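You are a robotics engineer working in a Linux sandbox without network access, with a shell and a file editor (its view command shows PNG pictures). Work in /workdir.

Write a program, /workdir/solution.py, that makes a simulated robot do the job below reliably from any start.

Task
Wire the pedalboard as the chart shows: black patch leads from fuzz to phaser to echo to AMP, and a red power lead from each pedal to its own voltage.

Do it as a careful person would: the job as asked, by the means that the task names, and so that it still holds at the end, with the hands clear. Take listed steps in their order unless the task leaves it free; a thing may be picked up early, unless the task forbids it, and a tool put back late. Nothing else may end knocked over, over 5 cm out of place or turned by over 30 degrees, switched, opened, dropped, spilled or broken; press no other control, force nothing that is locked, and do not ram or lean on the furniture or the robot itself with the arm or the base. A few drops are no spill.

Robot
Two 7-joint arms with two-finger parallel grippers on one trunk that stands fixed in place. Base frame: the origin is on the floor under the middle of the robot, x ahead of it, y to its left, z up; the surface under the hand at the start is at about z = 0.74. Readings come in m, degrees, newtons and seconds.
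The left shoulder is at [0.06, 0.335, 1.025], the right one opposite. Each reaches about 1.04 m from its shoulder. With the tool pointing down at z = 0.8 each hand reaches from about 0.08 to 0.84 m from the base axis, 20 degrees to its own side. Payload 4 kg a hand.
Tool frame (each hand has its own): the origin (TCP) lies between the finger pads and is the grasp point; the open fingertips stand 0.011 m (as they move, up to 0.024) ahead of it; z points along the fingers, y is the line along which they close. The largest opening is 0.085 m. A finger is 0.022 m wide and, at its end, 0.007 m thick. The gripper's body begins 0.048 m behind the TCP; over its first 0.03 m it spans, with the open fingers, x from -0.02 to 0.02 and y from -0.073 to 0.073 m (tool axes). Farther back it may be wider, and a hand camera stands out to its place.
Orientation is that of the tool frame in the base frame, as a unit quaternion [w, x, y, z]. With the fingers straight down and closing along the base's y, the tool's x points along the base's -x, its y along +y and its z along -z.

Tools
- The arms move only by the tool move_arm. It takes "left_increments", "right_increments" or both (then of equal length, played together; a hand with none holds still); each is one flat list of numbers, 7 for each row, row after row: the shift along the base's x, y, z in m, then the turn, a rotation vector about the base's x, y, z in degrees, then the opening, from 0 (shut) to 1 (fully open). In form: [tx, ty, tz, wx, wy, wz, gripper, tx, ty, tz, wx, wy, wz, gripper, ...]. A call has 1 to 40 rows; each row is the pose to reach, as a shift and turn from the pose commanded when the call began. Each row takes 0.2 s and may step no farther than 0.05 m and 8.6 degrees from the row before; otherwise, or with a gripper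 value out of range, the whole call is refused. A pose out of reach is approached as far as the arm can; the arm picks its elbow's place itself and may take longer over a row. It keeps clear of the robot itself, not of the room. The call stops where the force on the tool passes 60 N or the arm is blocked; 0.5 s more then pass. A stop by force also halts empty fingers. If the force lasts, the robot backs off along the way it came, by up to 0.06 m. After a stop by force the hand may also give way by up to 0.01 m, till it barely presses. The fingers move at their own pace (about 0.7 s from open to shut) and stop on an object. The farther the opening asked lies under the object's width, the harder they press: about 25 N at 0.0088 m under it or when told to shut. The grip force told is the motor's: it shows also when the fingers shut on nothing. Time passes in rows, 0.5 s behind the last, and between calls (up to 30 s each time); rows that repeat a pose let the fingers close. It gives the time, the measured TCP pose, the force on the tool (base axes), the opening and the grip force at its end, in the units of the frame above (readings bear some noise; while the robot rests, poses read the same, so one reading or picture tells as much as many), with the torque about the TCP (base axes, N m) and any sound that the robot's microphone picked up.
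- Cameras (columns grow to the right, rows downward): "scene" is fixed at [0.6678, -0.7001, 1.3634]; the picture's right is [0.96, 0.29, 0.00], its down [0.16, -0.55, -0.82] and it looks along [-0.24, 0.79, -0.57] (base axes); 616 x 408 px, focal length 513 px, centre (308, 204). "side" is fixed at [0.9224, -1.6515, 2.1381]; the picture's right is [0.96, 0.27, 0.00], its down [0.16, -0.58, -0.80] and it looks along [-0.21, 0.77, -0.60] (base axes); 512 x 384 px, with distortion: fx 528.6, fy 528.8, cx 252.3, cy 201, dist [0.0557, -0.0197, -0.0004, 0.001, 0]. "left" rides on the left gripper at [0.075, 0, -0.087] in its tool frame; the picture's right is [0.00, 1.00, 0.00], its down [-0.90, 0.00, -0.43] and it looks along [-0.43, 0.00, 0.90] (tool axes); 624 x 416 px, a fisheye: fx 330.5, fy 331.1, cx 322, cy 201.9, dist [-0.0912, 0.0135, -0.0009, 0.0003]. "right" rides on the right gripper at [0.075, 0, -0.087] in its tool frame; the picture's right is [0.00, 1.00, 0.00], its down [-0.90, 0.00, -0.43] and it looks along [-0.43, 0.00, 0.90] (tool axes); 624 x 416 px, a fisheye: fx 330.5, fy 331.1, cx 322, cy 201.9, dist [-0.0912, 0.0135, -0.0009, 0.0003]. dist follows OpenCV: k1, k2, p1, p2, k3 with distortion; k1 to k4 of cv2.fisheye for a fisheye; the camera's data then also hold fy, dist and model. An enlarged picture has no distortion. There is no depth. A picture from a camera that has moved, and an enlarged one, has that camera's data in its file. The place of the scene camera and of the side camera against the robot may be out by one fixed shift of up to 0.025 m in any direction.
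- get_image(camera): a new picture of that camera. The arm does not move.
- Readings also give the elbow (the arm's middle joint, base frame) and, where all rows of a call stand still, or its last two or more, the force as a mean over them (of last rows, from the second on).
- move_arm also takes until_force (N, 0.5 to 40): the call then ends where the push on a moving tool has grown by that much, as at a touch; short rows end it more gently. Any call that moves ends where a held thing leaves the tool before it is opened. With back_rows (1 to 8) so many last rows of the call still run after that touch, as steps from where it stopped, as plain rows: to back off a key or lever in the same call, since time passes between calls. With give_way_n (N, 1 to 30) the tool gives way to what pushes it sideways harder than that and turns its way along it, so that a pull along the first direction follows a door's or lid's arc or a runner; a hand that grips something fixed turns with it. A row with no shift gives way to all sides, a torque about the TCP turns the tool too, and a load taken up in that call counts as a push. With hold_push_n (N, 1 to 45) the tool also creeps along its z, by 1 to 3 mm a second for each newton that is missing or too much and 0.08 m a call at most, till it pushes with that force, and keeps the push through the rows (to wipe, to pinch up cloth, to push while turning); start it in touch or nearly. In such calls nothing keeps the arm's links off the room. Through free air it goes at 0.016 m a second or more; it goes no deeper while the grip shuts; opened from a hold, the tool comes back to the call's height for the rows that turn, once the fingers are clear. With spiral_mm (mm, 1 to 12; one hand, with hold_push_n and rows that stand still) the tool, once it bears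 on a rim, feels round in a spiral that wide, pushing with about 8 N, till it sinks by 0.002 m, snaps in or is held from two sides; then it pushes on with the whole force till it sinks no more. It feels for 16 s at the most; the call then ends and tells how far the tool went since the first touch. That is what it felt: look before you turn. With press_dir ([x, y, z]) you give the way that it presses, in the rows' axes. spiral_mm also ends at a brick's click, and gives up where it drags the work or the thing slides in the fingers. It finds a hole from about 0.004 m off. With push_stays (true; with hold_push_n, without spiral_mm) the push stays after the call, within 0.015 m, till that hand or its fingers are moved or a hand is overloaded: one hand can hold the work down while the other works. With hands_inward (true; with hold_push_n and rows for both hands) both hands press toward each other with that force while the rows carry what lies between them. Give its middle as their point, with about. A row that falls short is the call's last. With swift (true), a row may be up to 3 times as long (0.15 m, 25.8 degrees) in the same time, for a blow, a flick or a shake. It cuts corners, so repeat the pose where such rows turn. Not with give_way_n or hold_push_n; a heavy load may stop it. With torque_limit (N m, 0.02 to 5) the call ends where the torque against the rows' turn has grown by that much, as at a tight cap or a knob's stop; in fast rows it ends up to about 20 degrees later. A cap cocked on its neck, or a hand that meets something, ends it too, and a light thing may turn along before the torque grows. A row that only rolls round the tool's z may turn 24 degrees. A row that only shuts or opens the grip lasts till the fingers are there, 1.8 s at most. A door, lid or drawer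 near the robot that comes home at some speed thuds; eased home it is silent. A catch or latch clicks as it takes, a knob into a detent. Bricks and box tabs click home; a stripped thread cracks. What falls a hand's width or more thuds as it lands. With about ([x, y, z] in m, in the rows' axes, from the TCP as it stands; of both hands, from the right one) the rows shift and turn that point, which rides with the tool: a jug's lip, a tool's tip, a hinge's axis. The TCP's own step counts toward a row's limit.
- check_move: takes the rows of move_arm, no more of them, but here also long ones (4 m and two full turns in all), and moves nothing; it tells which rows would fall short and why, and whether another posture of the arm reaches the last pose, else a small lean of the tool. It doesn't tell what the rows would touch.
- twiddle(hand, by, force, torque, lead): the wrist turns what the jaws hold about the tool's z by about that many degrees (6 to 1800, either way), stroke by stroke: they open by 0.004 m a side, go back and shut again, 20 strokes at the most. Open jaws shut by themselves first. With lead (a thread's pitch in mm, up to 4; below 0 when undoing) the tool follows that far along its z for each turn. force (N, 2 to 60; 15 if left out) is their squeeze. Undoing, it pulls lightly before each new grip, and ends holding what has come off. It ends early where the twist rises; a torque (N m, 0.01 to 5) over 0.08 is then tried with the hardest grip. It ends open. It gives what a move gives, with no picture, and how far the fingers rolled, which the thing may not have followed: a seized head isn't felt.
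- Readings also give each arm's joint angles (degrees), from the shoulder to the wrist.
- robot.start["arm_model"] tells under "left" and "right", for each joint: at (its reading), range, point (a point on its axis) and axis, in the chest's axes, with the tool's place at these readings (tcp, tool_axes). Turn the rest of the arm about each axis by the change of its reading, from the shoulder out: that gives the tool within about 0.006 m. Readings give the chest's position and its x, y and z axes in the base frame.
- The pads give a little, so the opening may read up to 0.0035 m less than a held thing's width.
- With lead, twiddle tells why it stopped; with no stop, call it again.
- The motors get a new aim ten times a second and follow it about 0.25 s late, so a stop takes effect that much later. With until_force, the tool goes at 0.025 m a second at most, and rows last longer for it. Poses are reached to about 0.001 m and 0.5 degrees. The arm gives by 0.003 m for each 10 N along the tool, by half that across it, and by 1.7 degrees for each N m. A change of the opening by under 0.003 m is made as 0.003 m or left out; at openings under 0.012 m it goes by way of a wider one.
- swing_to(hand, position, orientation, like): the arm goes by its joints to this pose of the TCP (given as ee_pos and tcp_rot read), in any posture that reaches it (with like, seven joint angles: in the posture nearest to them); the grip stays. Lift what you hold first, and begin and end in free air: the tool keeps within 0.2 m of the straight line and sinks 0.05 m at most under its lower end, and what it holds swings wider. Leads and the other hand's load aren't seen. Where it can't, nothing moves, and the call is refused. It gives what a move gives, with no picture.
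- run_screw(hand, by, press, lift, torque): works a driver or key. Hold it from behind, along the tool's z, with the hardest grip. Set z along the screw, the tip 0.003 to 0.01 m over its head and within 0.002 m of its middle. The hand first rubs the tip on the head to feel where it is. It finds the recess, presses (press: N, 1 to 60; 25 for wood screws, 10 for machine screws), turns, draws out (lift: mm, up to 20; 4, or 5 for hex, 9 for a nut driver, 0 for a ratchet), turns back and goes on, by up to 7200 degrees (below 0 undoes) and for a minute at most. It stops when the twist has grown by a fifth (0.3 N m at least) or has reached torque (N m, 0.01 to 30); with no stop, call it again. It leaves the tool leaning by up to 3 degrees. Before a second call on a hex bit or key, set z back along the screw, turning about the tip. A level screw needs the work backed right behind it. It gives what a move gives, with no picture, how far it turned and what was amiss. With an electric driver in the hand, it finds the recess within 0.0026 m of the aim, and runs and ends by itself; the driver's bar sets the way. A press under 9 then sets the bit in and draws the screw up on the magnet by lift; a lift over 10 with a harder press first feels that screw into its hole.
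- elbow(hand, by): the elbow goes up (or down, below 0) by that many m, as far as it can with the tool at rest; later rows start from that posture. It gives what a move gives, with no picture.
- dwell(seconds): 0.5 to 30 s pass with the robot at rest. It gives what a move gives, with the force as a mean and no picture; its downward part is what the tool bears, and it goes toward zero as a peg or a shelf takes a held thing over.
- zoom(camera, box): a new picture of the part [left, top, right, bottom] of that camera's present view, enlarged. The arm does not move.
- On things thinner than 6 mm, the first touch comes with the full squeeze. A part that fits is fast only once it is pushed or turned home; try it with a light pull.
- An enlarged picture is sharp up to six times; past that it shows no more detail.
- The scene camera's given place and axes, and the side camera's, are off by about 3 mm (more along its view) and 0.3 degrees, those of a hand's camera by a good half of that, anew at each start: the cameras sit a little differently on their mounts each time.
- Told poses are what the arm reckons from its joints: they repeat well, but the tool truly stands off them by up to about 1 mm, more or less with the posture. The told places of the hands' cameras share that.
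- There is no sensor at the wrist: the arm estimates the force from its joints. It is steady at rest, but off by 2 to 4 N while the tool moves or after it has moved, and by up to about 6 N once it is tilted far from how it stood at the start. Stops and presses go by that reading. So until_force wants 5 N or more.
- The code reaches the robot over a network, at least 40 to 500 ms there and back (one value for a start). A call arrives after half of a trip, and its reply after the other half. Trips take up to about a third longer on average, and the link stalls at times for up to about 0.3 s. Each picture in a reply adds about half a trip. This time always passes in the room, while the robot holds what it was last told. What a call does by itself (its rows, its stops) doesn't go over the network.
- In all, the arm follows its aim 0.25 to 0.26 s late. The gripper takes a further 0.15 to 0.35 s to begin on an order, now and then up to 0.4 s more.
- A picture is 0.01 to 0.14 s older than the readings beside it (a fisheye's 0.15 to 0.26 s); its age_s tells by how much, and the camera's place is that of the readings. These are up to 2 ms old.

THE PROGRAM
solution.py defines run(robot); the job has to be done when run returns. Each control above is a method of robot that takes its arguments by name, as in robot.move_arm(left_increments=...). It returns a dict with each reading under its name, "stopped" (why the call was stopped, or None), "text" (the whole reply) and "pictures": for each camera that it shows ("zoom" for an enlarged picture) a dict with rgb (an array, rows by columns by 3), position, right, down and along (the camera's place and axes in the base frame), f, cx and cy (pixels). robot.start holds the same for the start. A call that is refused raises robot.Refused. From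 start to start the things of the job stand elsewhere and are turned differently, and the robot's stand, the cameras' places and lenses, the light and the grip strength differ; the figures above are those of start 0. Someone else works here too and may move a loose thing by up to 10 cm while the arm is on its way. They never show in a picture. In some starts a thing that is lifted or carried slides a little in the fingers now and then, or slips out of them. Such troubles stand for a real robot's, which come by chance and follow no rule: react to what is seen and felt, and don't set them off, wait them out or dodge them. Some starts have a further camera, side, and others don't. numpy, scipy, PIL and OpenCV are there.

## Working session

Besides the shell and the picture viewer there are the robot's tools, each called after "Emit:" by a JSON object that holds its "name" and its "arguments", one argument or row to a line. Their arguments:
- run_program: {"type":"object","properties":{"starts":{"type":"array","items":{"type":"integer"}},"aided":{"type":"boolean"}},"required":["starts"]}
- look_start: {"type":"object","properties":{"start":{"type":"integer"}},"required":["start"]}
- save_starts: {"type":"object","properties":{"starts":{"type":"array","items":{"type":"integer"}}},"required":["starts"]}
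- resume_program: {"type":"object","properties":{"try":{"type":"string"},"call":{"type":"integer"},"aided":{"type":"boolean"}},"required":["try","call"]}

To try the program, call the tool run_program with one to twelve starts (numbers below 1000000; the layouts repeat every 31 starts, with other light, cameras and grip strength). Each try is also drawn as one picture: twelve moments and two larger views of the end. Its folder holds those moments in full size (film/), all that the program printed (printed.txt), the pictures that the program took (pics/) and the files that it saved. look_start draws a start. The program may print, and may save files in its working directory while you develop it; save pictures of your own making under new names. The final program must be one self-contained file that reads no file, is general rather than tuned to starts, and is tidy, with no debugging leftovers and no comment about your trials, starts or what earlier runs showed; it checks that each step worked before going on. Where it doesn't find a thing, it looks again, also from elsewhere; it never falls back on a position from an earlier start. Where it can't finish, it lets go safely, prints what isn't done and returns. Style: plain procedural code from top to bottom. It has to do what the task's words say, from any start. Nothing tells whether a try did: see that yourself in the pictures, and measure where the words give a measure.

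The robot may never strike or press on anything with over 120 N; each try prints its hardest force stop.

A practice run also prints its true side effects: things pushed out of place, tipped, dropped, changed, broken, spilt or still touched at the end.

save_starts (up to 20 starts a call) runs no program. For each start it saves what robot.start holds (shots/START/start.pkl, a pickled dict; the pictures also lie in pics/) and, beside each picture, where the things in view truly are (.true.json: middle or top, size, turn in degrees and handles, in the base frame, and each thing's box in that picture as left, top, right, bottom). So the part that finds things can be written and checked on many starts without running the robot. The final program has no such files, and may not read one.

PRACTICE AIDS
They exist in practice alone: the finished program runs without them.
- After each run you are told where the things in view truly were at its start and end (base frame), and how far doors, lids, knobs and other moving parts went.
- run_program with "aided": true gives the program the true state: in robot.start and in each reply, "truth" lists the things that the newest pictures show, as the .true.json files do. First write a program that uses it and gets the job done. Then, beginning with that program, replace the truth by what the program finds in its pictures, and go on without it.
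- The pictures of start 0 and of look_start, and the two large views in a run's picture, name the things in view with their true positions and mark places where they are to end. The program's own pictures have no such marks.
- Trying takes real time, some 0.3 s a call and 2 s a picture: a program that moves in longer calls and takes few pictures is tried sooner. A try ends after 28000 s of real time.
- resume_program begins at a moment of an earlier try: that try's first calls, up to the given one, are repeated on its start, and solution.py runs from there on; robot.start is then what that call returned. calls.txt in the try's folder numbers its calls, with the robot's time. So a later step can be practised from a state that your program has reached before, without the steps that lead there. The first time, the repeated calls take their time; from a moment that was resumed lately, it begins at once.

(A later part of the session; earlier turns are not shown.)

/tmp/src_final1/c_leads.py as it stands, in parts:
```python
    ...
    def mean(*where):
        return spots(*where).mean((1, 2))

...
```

Emit:
{"name": "run_program", "arguments": {
  "starts": [7011,7016,7018,7025,7006,7008,7014,7021,7028,7032,7034,7036]
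}}

```text
start 7011: the program ran to its end; ended at 1102 s after 461 calls; force stops 0; side effects: none; picture: runs/040_start7011/film.png
truly, at the start (base frame, m): patch lead middle [0.303, 0.006, 0.743]; patch plug middle [0.345, -0.095, 0.746], turned -148.0 degrees; patch plug middle [0.374, -0.076, 0.746], turned 43.0 degrees; patch lead middle [0.391, -0.053, 0.743]; patch plug middle [0.45, -0.146, 0.746], turned -131.0 degrees; patch plug middle [0.473, -0.12, 0.746], turned -132.0 degrees; patch lead middle [0.402, 0.061, 0.743]; patch plug middle [0.473, -0.02, 0.746], turned -129.0 degrees; patch plug middle [0.496, 0.007, 0.746], turned -130.0 degrees; power lead middle [0.582, -0.288, 0.743]; power plug middle [0.496, -0.239, 0.745], turned 50.0 degrees; power plug middle [0.519, -0.213, 0.745], turned 50.0 degrees; power lead middle [0.69, -0.278, 0.754]; power plug middle [0.631, -0.212, 0.745], turned 38.0 degrees; power plug middle [0.657, -0.191, 0.745], turned -142.0 degrees; power lead middle [0.653, -0.197, 0.743]
truly, at the end (base frame, m): patch lead middle [0.562, -0.126, 0.771]; patch plug middle [0.698, -0.133, 0.786], turned -38.0 degrees; patch plug middle [0.543, 0.011, 0.786], turned -40.0 degrees; patch lead middle [0.64, -0.213, 0.77]; patch plug middle [0.658, -0.097, 0.786], turned -41.0 degrees; patch plug middle [0.748, -0.18, 0.786], turned -43.0 degrees; patch lead middle [0.407, 0.0, 0.769]; patch plug middle [0.455, 0.093, 0.786], turned -38.0 degrees; patch plug middle [0.493, 0.057, 0.786], turned -43.0 degrees; power lead middle [0.506, -0.088, 0.776]; power plug middle [0.626, -0.08, 0.786], turned 160.0 degrees; power plug middle [0.511, 0.026, 0.786], turned 134.0 degrees; power lead middle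 [0.61, -0.167, 0.781]; power plug middle [0.716, -0.164, 0.786], turned 143.0 degrees; power plug middle [0.602, -0.057, 0.786], turned -38.0 degrees; power lead middle [0.49, 0.028, 0.825]
All six leads are connected.

start 7016: the program ran to its end; ended at 1223 s after 520 calls; force stops 0; side effects: none; picture: runs/040_start7016/film.png
truly, at the start (base frame, m): patch lead middle [0.262, -0.15, 0.743]; patch plug middle [0.219, -0.25, 0.746], turned 166.0 degrees; patch plug middle [0.253, -0.259, 0.746], turned 166.0 degrees; patch lead middle [0.325, -0.137, 0.743]; patch plug middle [0.302, -0.244, 0.746], turned 177.0 degrees; patch plug middle [0.337, -0.245, 0.746], turned 177.0 degrees; patch lead middle [0.385, -0.115, 0.743]; patch plug middle [0.368, -0.223, 0.746], turned 180.0 degrees; patch plug middle [0.403, -0.223, 0.746], turned 180.0 degrees; power lead middle [0.254, -0.462, 0.743]; power plug middle [0.215, -0.372, 0.745], turned 13.0 degrees; power plug middle [0.249, -0.364, 0.745], turned 13.0 degrees; power lead middle [0.333, -0.443, 0.743]; power plug middle [0.301, -0.351, 0.745], turned 11.0 degrees; power plug middle [0.335, -0.344, 0.745], turned -169.0 degrees; power lead middle [0.402, -0.498, 0.742]
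truly, at the end (base frame, m): patch lead middle [0.33, -0.455, 0.767]; patch plug middle [0.431, -0.517, 0.786], turned 89.0 degrees; patch plug middle [0.431, -0.394, 0.786], turned 87.0 degrees; patch lead middle [0.348, -0.341, 0.772]; patch plug middle [0.43, -0.237, 0.786], turned 91.0 degrees; patch plug middle [0.431, -0.449, 0.786], turned 69.0 degrees; patch lead middle [0.324, -0.144, 0.768]; patch plug middle [0.429, -0.169, 0.786], turned -85.0 degrees; patch plug middle [0.429, -0.117, 0.786], turned -88.0 degrees; power lead middle [0.333, -0.405, 0.773]; power plug middle [0.421, -0.326, 0.785], turned 102.0 degrees; power plug middle [0.42, -0.483, 0.786], turned -85.0 degrees; power lead middle [0.335, -0.288, 0.775]; power plug middle [0.421, -0.36, 0.785], turned 87.0 degrees; power plug middle [0.42, -0.203, 0.786], turned 100.0 degrees; power lead middle [0.348, -0.2, 0.781]
All six leads are connected.

start 7018: the program ran to its end; ended at 1059 s after 425 calls; force stops 0; side effects: none; picture: runs/040_start7018/film.png
truly, at the start (base frame, m): patch lead middle [0.304, 0.091, 0.743]; patch plug middle [0.379, 0.012, 0.746], turned -127.0 degrees; patch plug middle [0.4, 0.039, 0.747], turned 14.0 degrees; patch lead middle [0.426, 0.052, 0.743]; patch plug middle [0.462, -0.052, 0.746], turned -141.0 degrees; patch plug middle [0.49, -0.03, 0.746], turned -141.0 degrees; patch lead middle [0.48, 0.112, 0.743]; patch plug middle [0.521, 0.012, 0.746], turned -149.0 degrees; patch plug middle [0.551, 0.03, 0.746], turned -149.0 degrees; power lead middle [0.618, -0.249, 0.743]; power plug middle [0.562, -0.168, 0.745], turned 24.0 degrees; power plug middle [0.593, -0.154, 0.745], turned -155.0 degrees; power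 lead middle [0.628, -0.157, 0.743]; power plug middle [0.558, -0.087, 0.745], turned 36.0 degrees; power plug middle [0.587, -0.067, 0.745], turned -144.0 degrees; power lead middle [0.668, -0.12, 0.743]
truly, at the end (base frame, m): patch lead middle [0.655, -0.127, 0.769]; patch plug middle [0.771, -0.099, 0.786], turned 111.0 degrees; patch plug middle [0.684, -0.012, 0.786], turned -43.0 degrees; patch lead middle [0.585, -0.032, 0.77]; patch plug middle [0.723, -0.051, 0.786], turned -36.0 degrees; patch plug middle [0.575, 0.101, 0.786], turned -44.0 degrees; patch lead middle [0.466, 0.084, 0.773]; patch plug middle [0.528, 0.15, 0.786], turned 133.0 degrees; patch plug middle [0.491, 0.187, 0.786], turned -39.0 degrees; power lead middle [0.619, -0.082, 0.778]; power plug middle [0.74, -0.082, 0.786], turned 163.0 degrees; power plug middle [0.629, 0.03, 0.786], turned -45.0 degrees; power lead middle [0.533, 0.003, 0.78]; power plug middle [0.544, 0.118, 0.786], turned 123.0 degrees; power plug middle [0.654, 0.006, 0.786], turned -48.0 degrees; power lead middle [0.479, 0.071, 0.783]
All six leads are connected.

start 7025: the program ran to its end; ended at 1246 s after 493 calls; force stops 0; side effects: none; picture: runs/040_start7025/film.png
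truly, at the start (base frame, m): patch lead middle [0.338, 0.054, 0.743]; patch plug middle [0.368, -0.05, 0.746], turned -155.0 degrees; patch plug middle [0.4, -0.035, 0.746], turned -155.0 degrees; patch lead middle [0.344, 0.179, 0.743]; patch plug middle [0.407, 0.09, 0.746], turned 45.0 degrees; patch plug middle [0.432, 0.115, 0.747], turned 158.0 degrees; patch lead middle [0.441, 0.093, 0.743]; patch plug middle [0.483, -0.008, 0.746], turned -148.0 degrees; patch plug middle [0.513, 0.011, 0.746], turned -148.0 degrees; power lead middle [0.552, -0.203, 0.743]; power plug middle [0.465, -0.155, 0.745], turned 51.0 degrees; power plug middle [0.487, -0.128, 0.745], turned 51.0 degrees; power lead middle [0.626, -0.182, 0.743]; power plug middle [0.548, -0.121, 0.745], turned 41.0 degrees; power plug middle [0.575, -0.098, 0.745], turned 41.0 degrees; power lead middle [0.679, -0.099, 0.743]
truly, at the end (base frame, m): patch lead middle [0.626, -0.132, 0.781]; patch plug middle [0.648, -0.022, 0.786], turned -41.0 degrees; patch plug middle [0.737, -0.106, 0.786], turned -44.0 degrees; patch lead middle [0.55, -0.045, 0.778]; patch plug middle [0.535, 0.087, 0.786], turned 137.0 degrees; patch plug middle [0.688, -0.059, 0.786], turned 130.0 degrees; patch lead middle [0.391, 0.078, 0.776]; patch plug middle [0.485, 0.134, 0.786], turned 132.0 degrees; patch plug middle [0.448, 0.17, 0.786], turned -34.0 degrees; power lead middle [0.597, -0.106, 0.776]; power plug middle [0.592, 0.019, 0.786], turned 135.0 degrees; power plug middle [0.706, -0.09, 0.786], turned -44.0 degrees; power lead middle [0.496, -0.009, 0.778]; power plug middle [0.617, -0.005, 0.786], turned -47.0 degrees; power plug middle [0.503, 0.104, 0.786], turned -43.0 degrees; power lead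 middle [0.445, 0.058, 0.772]
All six leads are connected.

start 7006: the program ran to its end; ended at 1143 s after 442 calls; force stops 0; side effects: none; picture: runs/040_start7006/film.png
truly, at the start (base frame, m): patch lead middle [0.26, 0.07, 0.743]; patch plug middle [0.342, -0.002, 0.746], turned -122.0 degrees; patch plug middle [0.36, 0.028, 0.746], turned 59.0 degrees; patch lead middle [0.4, 0.041, 0.743]; patch plug middle [0.425, -0.066, 0.746], turned -157.0 degrees; patch plug middle [0.458, -0.051, 0.746], turned -157.0 degrees; patch lead middle [0.432, 0.113, 0.747]; patch plug middle [0.504, 0.031, 0.746], turned -136.0 degrees; patch plug middle [0.515, 0.054, 0.748], turned -134.0 degrees; power lead middle [0.593, -0.231, 0.743]; power plug middle [0.508, -0.181, 0.745], turned 49.0 degrees; power plug middle [0.531, -0.155, 0.745], turned 49.0 degrees; power lead middle [0.607, -0.166, 0.743]; power plug middle [0.526, -0.11, 0.745], turned 45.0 degrees; power plug middle [0.551, -0.085, 0.745], turned 45.0 degrees; power lead middle [0.67, -0.131, 0.743]
truly, at the end (base frame, m): patch lead middle [0.636, -0.128, 0.772]; patch plug middle [0.751, -0.094, 0.786], turned 122.0 degrees; patch plug middle [0.661, -0.011, 0.786], turned -42.0 degrees; patch lead middle [0.407, 0.084, 0.765]; patch plug middle [0.497, 0.142, 0.786], turned 136.0 degrees; patch plug middle [0.458, 0.178, 0.786], turned -33.0 degrees; patch lead middle [0.565, -0.038, 0.778]; patch plug middle [0.702, -0.048, 0.786], turned -46.0 degrees; patch plug middle [0.547, 0.096, 0.786], turned -41.0 degrees; power lead middle [0.509, -0.002, 0.78]; power plug middle [0.63, 0.005, 0.786], turned -50.0 degrees; power plug middle [0.514, 0.112, 0.786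], turned -42.0 degrees; power lead middle [0.599, -0.084, 0.79]; power plug middle [0.72, -0.078, 0.786], turned 154.0 degrees; power plug middle [0.605, 0.028, 0.786], turned -40.0 degrees; power lead middle [0.452, 0.063, 0.777]
All six leads are connected.

start 7008: the program ran to its end; ended at 1074 s after 412 calls; force stops 0; side effects: none; picture: runs/040_start7008/film.png
truly, at the start (base frame, m): patch lead middle [0.383, 0.031, 0.743]; patch plug middle [0.434, -0.065, 0.746], turned -143.0 degrees; patch plug middle [0.462, -0.044, 0.746], turned -143.0 degrees; patch lead middle [0.398, 0.133, 0.743]; patch plug middle [0.456, 0.041, 0.746], turned -139.0 degrees; patch plug middle [0.482, 0.064, 0.746], turned -139.0 degrees; patch lead middle [0.44, 0.172, 0.743]; patch plug middle [0.512, 0.091, 0.746], turned -129.0 degrees; patch plug middle [0.534, 0.118, 0.746], turned -129.0 degrees; power lead middle [0.623, -0.187, 0.743]; power plug middle [0.536, -0.141, 0.745], turned 52.0 degrees; power plug middle [0.558, -0.114, 0.745], turned -128.0 degrees; power lead middle [0.582, -0.092, 0.743]; power plug middle [0.506, -0.029, 0.745], turned 36.0 degrees; power plug middle [0.534, -0.008, 0.745], turned -142.0 degrees; power lead middle [0.62, -0.055, 0.743]
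truly, at the end (base frame, m): patch lead middle [0.657, -0.086, 0.773]; patch plug middle [0.689, 0.026, 0.786], turned -37.0 degrees; patch plug middle [0.768, -0.068, 0.786], turned -50.0 degrees; patch lead middle [0.59, 0.013, 0.777]; patch plug middle [0.589, 0.148, 0.786], turned 131.0 degrees; patch plug middle [0.725, -0.015, 0.786], turned 125.0 degrees; patch lead middle [0.447, 0.154, 0.766]; patch plug middle [0.545, 0.199, 0.786], turned 129.0 degrees; patch plug middle [0.512, 0.24, 0.786], turned 111.0 degrees; power lead middle [0.54, 0.055, 0.78]; power plug middle [0.66, 0.047, 0.786], turned 94.0 degrees; power plug middle [0.559, 0.167, 0.786], turned -50.0 degrees; power lead middle [0.619, -0.043, 0.785]; power plug middle [0.638, 0.073, 0.786], turned -53.0 degrees; power plug middle [0.739, -0.047, 0.786], turned -49.0 degrees; power lead middle [0.491, 0.127, 0.776]
All six leads are connected.

start 7014: the program ran to its end; ended at 1137 s after 480 calls; force stops 0; side effects: none; picture: runs/040_start7014/film.png
truly, at the start (base frame, m): patch lead middle [0.224, -0.193, 0.743]; patch plug middle [0.22, -0.302, 0.746], turned -173.0 degrees; patch plug middle [0.254, -0.298, 0.746], turned -173.0 degrees; patch lead middle [0.341, -0.144, 0.743]; patch plug middle [0.296, -0.243, 0.746], turned 163.0 degrees; patch plug middle [0.331, -0.253, 0.746], turned 166.0 degrees; patch lead middle [0.389, -0.2, 0.743]; patch plug middle [0.382, -0.309, 0.746], turned -174.0 degrees; patch plug middle [0.417, -0.305, 0.746], turned -174.0 degrees; power lead middle [0.228, -0.559, 0.743]; power plug middle [0.217, -0.461, 0.745], turned -4.0 degrees; power plug middle [0.252, -0.463, 0.745], turned -4.0 degrees; power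 lead middle [0.313, -0.553, 0.742]; power plug middle [0.284, -0.464, 0.745], turned 6.0 degrees; power plug middle [0.319, -0.46, 0.745], turned -174.0 degrees; power lead middle [0.376, -0.487, 0.743]
truly, at the end (base frame, m): patch lead middle [0.362, -0.474, 0.782]; patch plug middle [0.457, -0.429, 0.786], turned 87.0 degrees; patch plug middle [0.452, -0.552, 0.786], turned -92.0 degrees; patch lead middle [0.373, -0.374, 0.768]; patch plug middle [0.455, -0.484, 0.786], turned -84.0 degrees; patch plug middle [0.464, -0.272, 0.786], turned -89.0 degrees; patch lead middle [0.37, -0.177, 0.767]; patch plug middle [0.472, -0.153, 0.786], turned -86.0 degrees; patch plug middle [0.468, -0.204, 0.786], turned -93.0 degrees; power lead middle [0.375, -0.318, 0.771]; power plug middle [0.448, -0.395, 0.786], turned 87.0 degrees; power plug middle [0.456, -0.238, 0.786], turned -134.0 degrees; power lead middle [0.358, -0.442, 0.789]; power plug middle [0.451, -0.361, 0.786], turned 89.0 degrees; power plug middle [0.443, -0.517, 0.786], turned -9.0 degrees; power lead middle [0.393, -0.218, 0.78]
All six leads are connected.

start 7021: the program ran to its end; ended at 1020 s after 425 calls; force stops 0; side effects: none; picture: runs/040_start7021/film.png
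truly, at the start (base frame, m): patch lead middle [0.364, -0.071, 0.743]; patch plug middle [0.413, -0.168, 0.746], turned -144.0 degrees; patch plug middle [0.441, -0.147, 0.746], turned -144.0 degrees; patch lead middle [0.396, -0.018, 0.743]; patch plug middle [0.462, -0.105, 0.746], turned -134.0 degrees; patch plug middle [0.486, -0.079, 0.746], turned -134.0 degrees; patch lead middle [0.43, 0.045, 0.743]; patch plug middle [0.501, -0.038, 0.746], turned -130.0 degrees; patch plug middle [0.523, -0.011, 0.746], turned -130.0 degrees; power lead middle [0.55, -0.288, 0.743]; power plug middle [0.467, -0.235, 0.745], turned 48.0 degrees; power plug middle [0.49, -0.21, 0.745], turned 44.0 degrees; power lead middle [0.637, -0.327, 0.743]; power plug middle [0.584, -0.244, 0.746], turned 52.0 degrees; power plug middle [0.615, -0.23, 0.745], turned 21.0 degrees; power lead middle [0.577, -0.237, 0.744]
truly, at the end (base frame, m): patch lead middle [0.697, -0.22, 0.773]; patch plug middle [0.714, -0.11, 0.786], turned 138.0 degrees; patch plug middle [0.805, -0.193, 0.786], turned 126.0 degrees; patch lead middle [0.617, -0.138, 0.779]; patch plug middle [0.597, -0.005, 0.786], turned 141.0 degrees; patch plug middle [0.755, -0.147, 0.786], turned -26.0 degrees; patch lead middle [0.462, -0.017, 0.766]; patch plug middle [0.508, 0.075, 0.786], turned 15.0 degrees; patch plug middle [0.546, 0.04, 0.786], turned -41.0 degrees; power lead middle [0.659, -0.193, 0.786]; power plug middle [0.773, -0.177, 0.786], turned 135.0 degrees; power plug middle [0.656, -0.073, 0.786], turned -76.0 degrees; power lead middle [0.57, -0.11, 0.788]; power plug middle [0.681, -0.096, 0.786], turned 136.0 degrees; power plug middle [0.565, 0.01, 0.786], turned -46.0 degrees; power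 lead middle [0.5, -0.038, 0.778]
All six leads are connected.

start 7028: the program ran to its end; ended at 1085 s after 423 calls; force stops 0; side effects: none; picture: runs/040_start7028/film.png
truly, at the start (base frame, m): patch lead middle [0.238, -0.042, 0.742]; patch plug middle [0.339, -0.084, 0.746], turned 77.0 degrees; patch plug middle [0.347, -0.05, 0.746], turned 77.0 degrees; patch lead middle [0.356, -0.007, 0.743]; patch plug middle [0.428, -0.088, 0.746], turned -129.0 degrees; patch plug middle [0.45, -0.061, 0.746], turned -130.0 degrees; patch lead middle [0.416, 0.057, 0.743]; patch plug middle [0.482, -0.029, 0.746], turned -133.0 degrees; patch plug middle [0.506, -0.004, 0.746], turned -133.0 degrees; power lead middle [0.55, -0.271, 0.743]; power plug middle [0.471, -0.211, 0.745], turned 42.0 degrees; power plug middle [0.497, -0.187, 0.745], turned 42.0 degrees; power lead middle [0.659, -0.267, 0.742]; power plug middle [0.583, -0.229, 0.745], turned 67.0 degrees; power plug middle [0.596, -0.197, 0.745], turned -114.0 degrees; power lead middle [0.619, -0.188, 0.742]
truly, at the end (base frame, m): patch lead middle [0.633, -0.218, 0.774]; patch plug middle [0.652, -0.102, 0.786], turned 102.0 degrees; patch plug middle [0.741, -0.185, 0.786], turned -44.0 degrees; patch lead middle [0.557, -0.129, 0.767]; patch plug middle [0.692, -0.139, 0.786], turned -37.0 degrees; patch plug middle [0.538, 0.007, 0.786], turned -42.0 degrees; patch lead middle [0.402, -0.008, 0.772]; patch plug middle [0.451, 0.089, 0.786], turned -41.0 degrees; patch plug middle [0.488, 0.053, 0.786], turned -44.0 degrees; power lead middle [0.59, -0.175, 0.78]; power plug middle [0.709, -0.17, 0.786], turned 142.0 degrees; power plug middle [0.596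, -0.062, 0.786], turned -43.0 degrees; power lead middle [0.437, -0.016, 0.782]; power plug middle [0.419, 0.104, 0.786], turned -43.0 degrees; power plug middle [0.571, -0.039, 0.786], turned -50.0 degrees; power lead middle [0.517, -0.101, 0.77]
All six leads are connected.

start 7032: the program ran to its end; ended at 1117 s after 429 calls; force stops 0; side effects: none; picture: runs/040_start7032/film.png
truly, at the start (base frame, m): patch lead middle [0.26, 0.106, 0.743]; patch plug middle [0.318, 0.013, 0.747], turned 84.0 degrees; patch plug middle [0.344, 0.038, 0.746], turned 41.0 degrees; patch lead middle [0.347, -0.001, 0.743]; patch plug middle [0.434, -0.066, 0.746], turned -118.0 degrees; patch plug middle [0.45, -0.035, 0.746], turned -118.0 degrees; patch lead middle [0.413, 0.058, 0.743]; patch plug middle [0.496, -0.012, 0.746], turned -121.0 degrees; patch plug middle [0.514, 0.018, 0.746], turned -121.0 degrees; power lead middle [0.542, -0.225, 0.743]; power plug middle [0.461, -0.169, 0.745], turned 45.0 degrees; power plug middle [0.485, -0.144, 0.745], turned 45.0 degrees; power lead middle [0.625, -0.146, 0.743]; power plug middle [0.53, -0.119, 0.745], turned 64.0 degrees; power plug middle [0.545, -0.088, 0.745], turned 64.0 degrees; power lead middle [0.749, -0.121, 0.742]
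truly, at the end (base frame, m): patch lead middle [0.642, -0.124, 0.767]; patch plug middle [0.757, -0.094, 0.786], turned 132.0 degrees; patch plug middle [0.668, -0.009, 0.786], turned -43.0 degrees; patch lead middle [0.581, -0.027, 0.771]; patch plug middle [0.555, 0.1, 0.786], turned -33.0 degrees; patch plug middle [0.708, -0.047, 0.786], turned -44.0 degrees; patch lead middle [0.42, 0.093, 0.766]; patch plug middle [0.469, 0.183, 0.786], turned 120.0 degrees; patch plug middle [0.507, 0.148, 0.786], turned -44.0 degrees; power lead middle [0.604, -0.082, 0.782]; power plug middle [0.725, -0.078, 0.786], turned -94.0 degrees; power plug middle [0.612, 0.031, 0.786], turned -43.0 degrees; power lead middle [0.457, 0.072, 0.774]; power plug middle [0.438, 0.2, 0.786], turned 158.0 degrees; power plug middle [0.587, 0.055, 0.786], turned -48.0 degrees; power lead middle [0.523, 0.004, 0.775]
All six leads are connected.

start 7034: the program ran to its end; ended at 1228 s after 467 calls; force stops 0; side effects: none; picture: runs/040_start7034/film.png
truly, at the start (base frame, m): patch lead middle [0.249, 0.084, 0.743]; patch plug middle [0.312, -0.004, 0.746], turned -135.0 degrees; patch plug middle [0.337, 0.021, 0.746], turned 45.0 degrees; patch lead middle [0.394, 0.035, 0.743]; patch plug middle [0.422, -0.07, 0.746], turned -156.0 degrees; patch plug middle [0.454, -0.056, 0.746], turned -156.0 degrees; patch lead middle [0.366, 0.135, 0.743]; patch plug middle [0.454, 0.07, 0.746], turned -117.0 degrees; patch plug middle [0.469, 0.101, 0.746], turned -117.0 degrees; power lead middle [0.632, -0.276, 0.743]; power plug middle [0.55, -0.232, 0.745], turned 66.0 degrees; power plug middle [0.564, -0.201, 0.745], turned -114.0 degrees; power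 lead middle [0.729, -0.215, 0.744]; power plug middle [0.65, -0.156, 0.746], turned 30.0 degrees; power plug middle [0.675, -0.132, 0.745], turned 45.0 degrees; power lead middle [0.6, -0.095, 0.743]
truly, at the end (base frame, m): patch lead middle [0.638, -0.135, 0.77]; patch plug middle [0.755, -0.111, 0.786], turned -43.0 degrees; patch plug middle [0.671, -0.021, 0.786], turned -46.0 degrees; patch lead middle [0.577, -0.044, 0.774]; patch plug middle [0.565, 0.095, 0.786], turned -43.0 degrees; patch plug middle [0.708, -0.062, 0.786], turned -48.0 degrees; patch lead middle [0.425, 0.093, 0.764]; patch plug middle [0.519, 0.145, 0.786], turned 132.0 degrees; patch plug middle [0.484, 0.183, 0.786], turned 109.0 degrees; power lead middle [0.463, 0.076, 0.773]; power plug middle [0.454, 0.201, 0.786], turned 137.0 degrees; power plug middle [0.594, 0.047, 0.786], turned -60.0 degrees; power lead middle [0.607, -0.096, 0.774]; power plug middle [0.617, 0.022, 0.786], turned 136.0 degrees; power plug middle [0.724, -0.093, 0.786], turned 133.0 degrees; power lead middle [0.536, 0.007, 0.778]
All six leads are connected.

start 7036: the program ran to its end; ended at 1119 s after 447 calls; force stops 0; side effects: none; picture: runs/040_start7036/film.png
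truly, at the start (base frame, m): patch lead middle [0.331, 0.046, 0.743]; patch plug middle [0.376, -0.053, 0.746], turned -146.0 degrees; patch plug middle [0.405, -0.033, 0.746], turned -146.0 degrees; patch lead middle [0.324, 0.152, 0.743]; patch plug middle [0.366, 0.051, 0.746], turned -149.0 degrees; patch plug middle [0.396, 0.07, 0.748], turned 134.0 degrees; patch lead middle [0.408, 0.076, 0.743]; patch plug middle [0.498, 0.016, 0.746], turned -114.0 degrees; patch plug middle [0.513, 0.048, 0.746], turned -115.0 degrees; power lead middle [0.51, -0.214, 0.743]; power plug middle [0.443, -0.141, 0.745], turned 32.0 degrees; power plug middle [0.473, -0.123, 0.745], turned 32.0 degrees; power lead middle [0.57, -0.141, 0.743]; power plug middle [0.488, -0.087, 0.745], turned 46.0 degrees; power plug middle [0.512, -0.062, 0.745], turned 46.0 degrees; power lead middle [0.693, -0.143, 0.743]
truly, at the end (base frame, m): patch lead middle [0.57, -0.041, 0.777]; patch plug middle [0.552, 0.091, 0.786], turned 139.0 degrees; patch plug middle [0.708, -0.051, 0.786], turned 125.0 degrees; patch lead middle [0.644, -0.131, 0.772]; patch plug middle [0.759, -0.097, 0.786], turned 137.0 degrees; patch plug middle [0.668, -0.014, 0.786], turned 59.0 degrees; patch lead middle [0.421, 0.073, 0.77]; patch plug middle [0.462, 0.171, 0.786], turned -32.0 degrees; patch plug middle [0.501, 0.137, 0.786], turned -42.0 degrees; power lead middle [0.609, -0.095, 0.78]; power plug middle [0.61, 0.024, 0.785], turned 142.0 degrees; power plug middle [0.727, -0.082, 0.786], turned -69.0 degrees; power lead middle [0.516, -0.011, 0.778]; power plug middle [0.52, 0.107, 0.786], turned -57.0 degrees; power plug middle [0.635, 0.001, 0.786], turned -45.0 degrees; power lead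 middle [0.455, 0.057, 0.78]
All six leads are connected.
```

```bash
cd /workdir && cat > /tmp/chk.py <<'E'
import numpy as np
D={
7011:[(0.698,-0.133,0.543,0.011),(0.658,-0.097,0.748,-0.18),(0.455,0.093,0.493,0.057),(0.626,-0.08,0.511,0.026),(0.716,-0.164,0.602,-0.057)],
7016:[(0.431,-0.517,0.431,-0.394),(0.43,-0.237,0.431,-0.449),(0.429,-0.169,0.429,-0.117),(0.421,-0.326,0.42,-0.483),(0.421,-0.36,0.42,-0.203)],
7018:[(0.771,-0.099,0.684,-0.012),(0.723,-0.051,0.575,0.101),(0.528,0.15,0.491,0.187),(0.74,-0.082,0.629,0.03),(0.544,0.118,0.654,0.006)],
7025:[(0.648,-0.022,0.737,-0.106),(0.535,0.087,0.688,-0.059),(0.485,0.134,0.448,0.17),(0.592,0.019,0.706,-0.09),(0.617,-0.005,0.503,0.104)],
7006:[(0.751,-0.094,0.661,-0.011),(0.497,0.142,0.458,0.178),(0.702,-0.048,0.547,0.096),(0.63,0.005,0.514,0.112),(0.72,-0.078,0.605,0.028)],
7008:[(0.689,0.026,0.768,-0.068),(0.589,0.148,0.725,-0.015),(0.545,0.199,0.512,0.24),(0.66,0.047,0.559,0.167),(0.638,0.073,0.739,-0.047)],
7014:[(0.457,-0.429,0.452,-0.552),(0.455,-0.484,0.464,-0.272),(0.472,-0.153,0.468,-0.204),(0.448,-0.395,0.456,-0.238),(0.451,-0.361,0.443,-0.517)],
7021:[(0.714,-0.11,0.805,-0.193),(0.597,-0.005,0.755,-0.147),(0.508,0.075,0.546,0.04),(0.773,-0.177,0.656,-0.073),(0.681,-0.096,0.565,0.01)],
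7028:[(0.652,-0.102,0.741,-0.185),(0.692,-0.139,0.538,0.007),(0.451,0.089,0.488,0.053),(0.709,-0.17,0.596,-0.062),(0.419,0.104,0.571,-0.039)],
7032:[(0.757,-0.094,0.668,-0.009),(0.555,0.1,0.708,-0.047),(0.469,0.183,0.507,0.148),(0.725,-0.078,0.612,0.031),(0.438,0.2,0.587,0.055)],
7034:[(0.755,-0.111,0.671,-0.021),(0.565,0.095,0.708,-0.062),(0.519,0.145,0.484,0.183),(0.454,0.201,0.594,0.047),(0.617,0.022,0.724,-0.093)],
7036:[(0.552,0.091,0.708,-0.051),(0.759,-0.097,0.668,-0.014),(0.462,0.171,0.501,0.137),(0.61,0.024,0.727,-0.082),(0.52,0.107,0.635,0.001)],
}
for k,v in D.items():
    v=np.array(v); sp=np.hypot(v[:,0]-v[:,2],v[:,1]-v[:,3])*1000
    P=v[:3].reshape(-1,2); c=P.mean(0); _,_,vt=np.linalg.svd(P-c); n=vt[1]
    off=(P-c)@n*1000; offp=(v[3:].reshape(-1,2)-c)@n*1000
    print(k,np.round(sp), 'patch off-line',np.round(off,1),'power',np.round(abs(offp),1))
E
python /tmp/chk.py; for d in runs/040_*; do echo $d $(grep -ci "thud" $d/calls.txt) $(cat $d/printed.txt | head -3); done; head -5 runs/040_start7016/calls.txt
```

```text
7011 [212. 122.  52. 156. 156.] patch off-line [-0.4 -0.2  0.5 -0.  -0.2  0.2] power [ 9.9 10.7 10.   9.4]
7016 [123. 212.  52. 157. 157.] patch off-line [-0.3  0.4  0.3  0.1 -0.3 -0. ] power [ 9.2 11.1  9.4  9.5]
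7018 [123. 212.  52. 158. 157.] patch off-line [ 0.7 -0.9 -0.2 -0.   0.5 -0.1] power [ 9.6 10.9 10.4  9.8]
7025 [122. 211.  52. 158. 158.] patch off-line [ 0.6 -0.1 -0.2 -0.3  0.3 -0.2] power [9.6 9.7 9.7 9.6]
7006 [122.  53. 212. 158. 156.] patch off-line [-0.  -0.5  0.  -0.2  0.3  0.3] power [ 9.9 10.4  9.4 10. ]
7008 [123. 212.  53. 157. 157.] patch off-line [ 0.7  0.2 -0.5 -0.7  0.6 -0.3] power [ 9.6 10.3  9.8  9. ]
7014 [123. 212.  51. 157. 156.] patch off-line [ 0.5 -0.5 -0.2  1.1 -1.2  0.4] power [11.1 10.7  9.7 10.2]
7021 [123. 212.  52. 157. 157.] patch off-line [ 0.4 -0.5  0.2  0.3  0.1 -0.5] power [10.  10.9 11.3 10.1]
7028 [122. 212.  52. 156. 209.] patch off-line [ 0.5 -0.3 -0.  -0.4 -0.3  0.5] power [10.8  9.9 10.8 10.4]
7032 [123. 212.  52. 157. 208.] patch off-line [ 0.2 -0.4 -0.4  0.  -0.4  0.8] power [10.5 10.5  9.6 10.6]
7034 [123. 212.  52. 208. 157.] patch off-line [ 0.7 -0.3  0.1 -0.7  0.1  0. ] power [ 9.9 11.  10.9  9.9]
7036 [211. 123.  52. 158. 156.] patch off-line [ 0.4 -0.3 -0.2  0.3 -0.6  0.3] power [10.4 10.5  9.2 10.7]
runs/040_start7006 0 All six leads are connected.
runs/040_start7008 0 All six leads are connected.
runs/040_start7011 0 All six leads are connected.
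runs/040_start7014 0 All six leads are connected.
runs/040_start7016 0 All six leads are connected.
runs/040_start7018 0 All six leads are connected.
runs/040_start7021 0 All six leads are connected.
runs/040_start7025 0 All six leads are connected.
runs/040_start7028 0 All six leads are connected.
runs/040_start7032 0 All six leads are connected.
runs/040_start7034 0 All six leads are connected.
runs/040_start7036 0 All six leads are connected.
1 2.6 s move_arm
2 15.6 s swing_to
3 16.9 s move_arm
4 17.1 s zoom
5 21.3 s move_arm
```

View /workdir/runs/040_start7016/film.png

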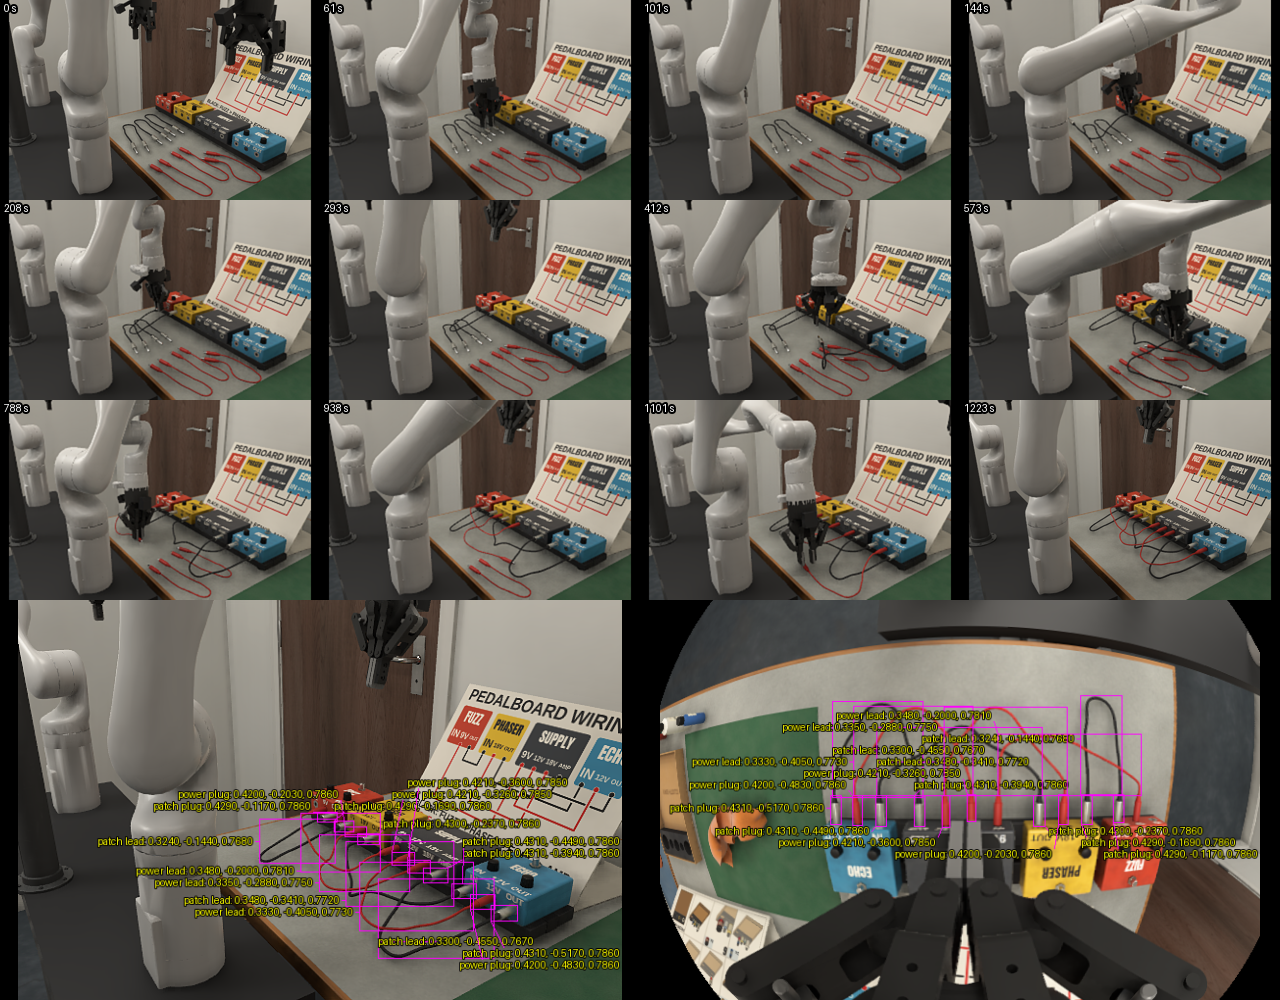

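```bash
cd /workdir; ls runs/040_start7016/pics | tail -6; python - <<'E'
import glob,cv2,numpy as np
tiles=[]
for d in sorted(glob.glob('runs/040_*')):
    fs=sorted(glob.glob(d+'/pics/*zoom*.png'))[-2:]
    ims=[cv2.imread(f) for f in fs]
    ims=[cv2.resize(i,(400,400),interpolation=cv2.INTER_AREA) for i in ims[::-1]]
    t=np.hstack(ims)[60:360].copy(); cv2.putText(t,d[-4:],(5,20),0,0.7,(0,255,255),2); tiles.append(t)
for k in range(2):
    T=tiles[6*k:6*k+6]
    cv2.imwrite(f'/tmp/m{k}.png',np.vstack([np.hstack(T[i:i+2]) for i in (0,2,4)]))
E
```

```text
559_zoom.json
559_zoom.png
574_zoom.json
574_zoom.png
575_zoom.json
575_zoom.png
```

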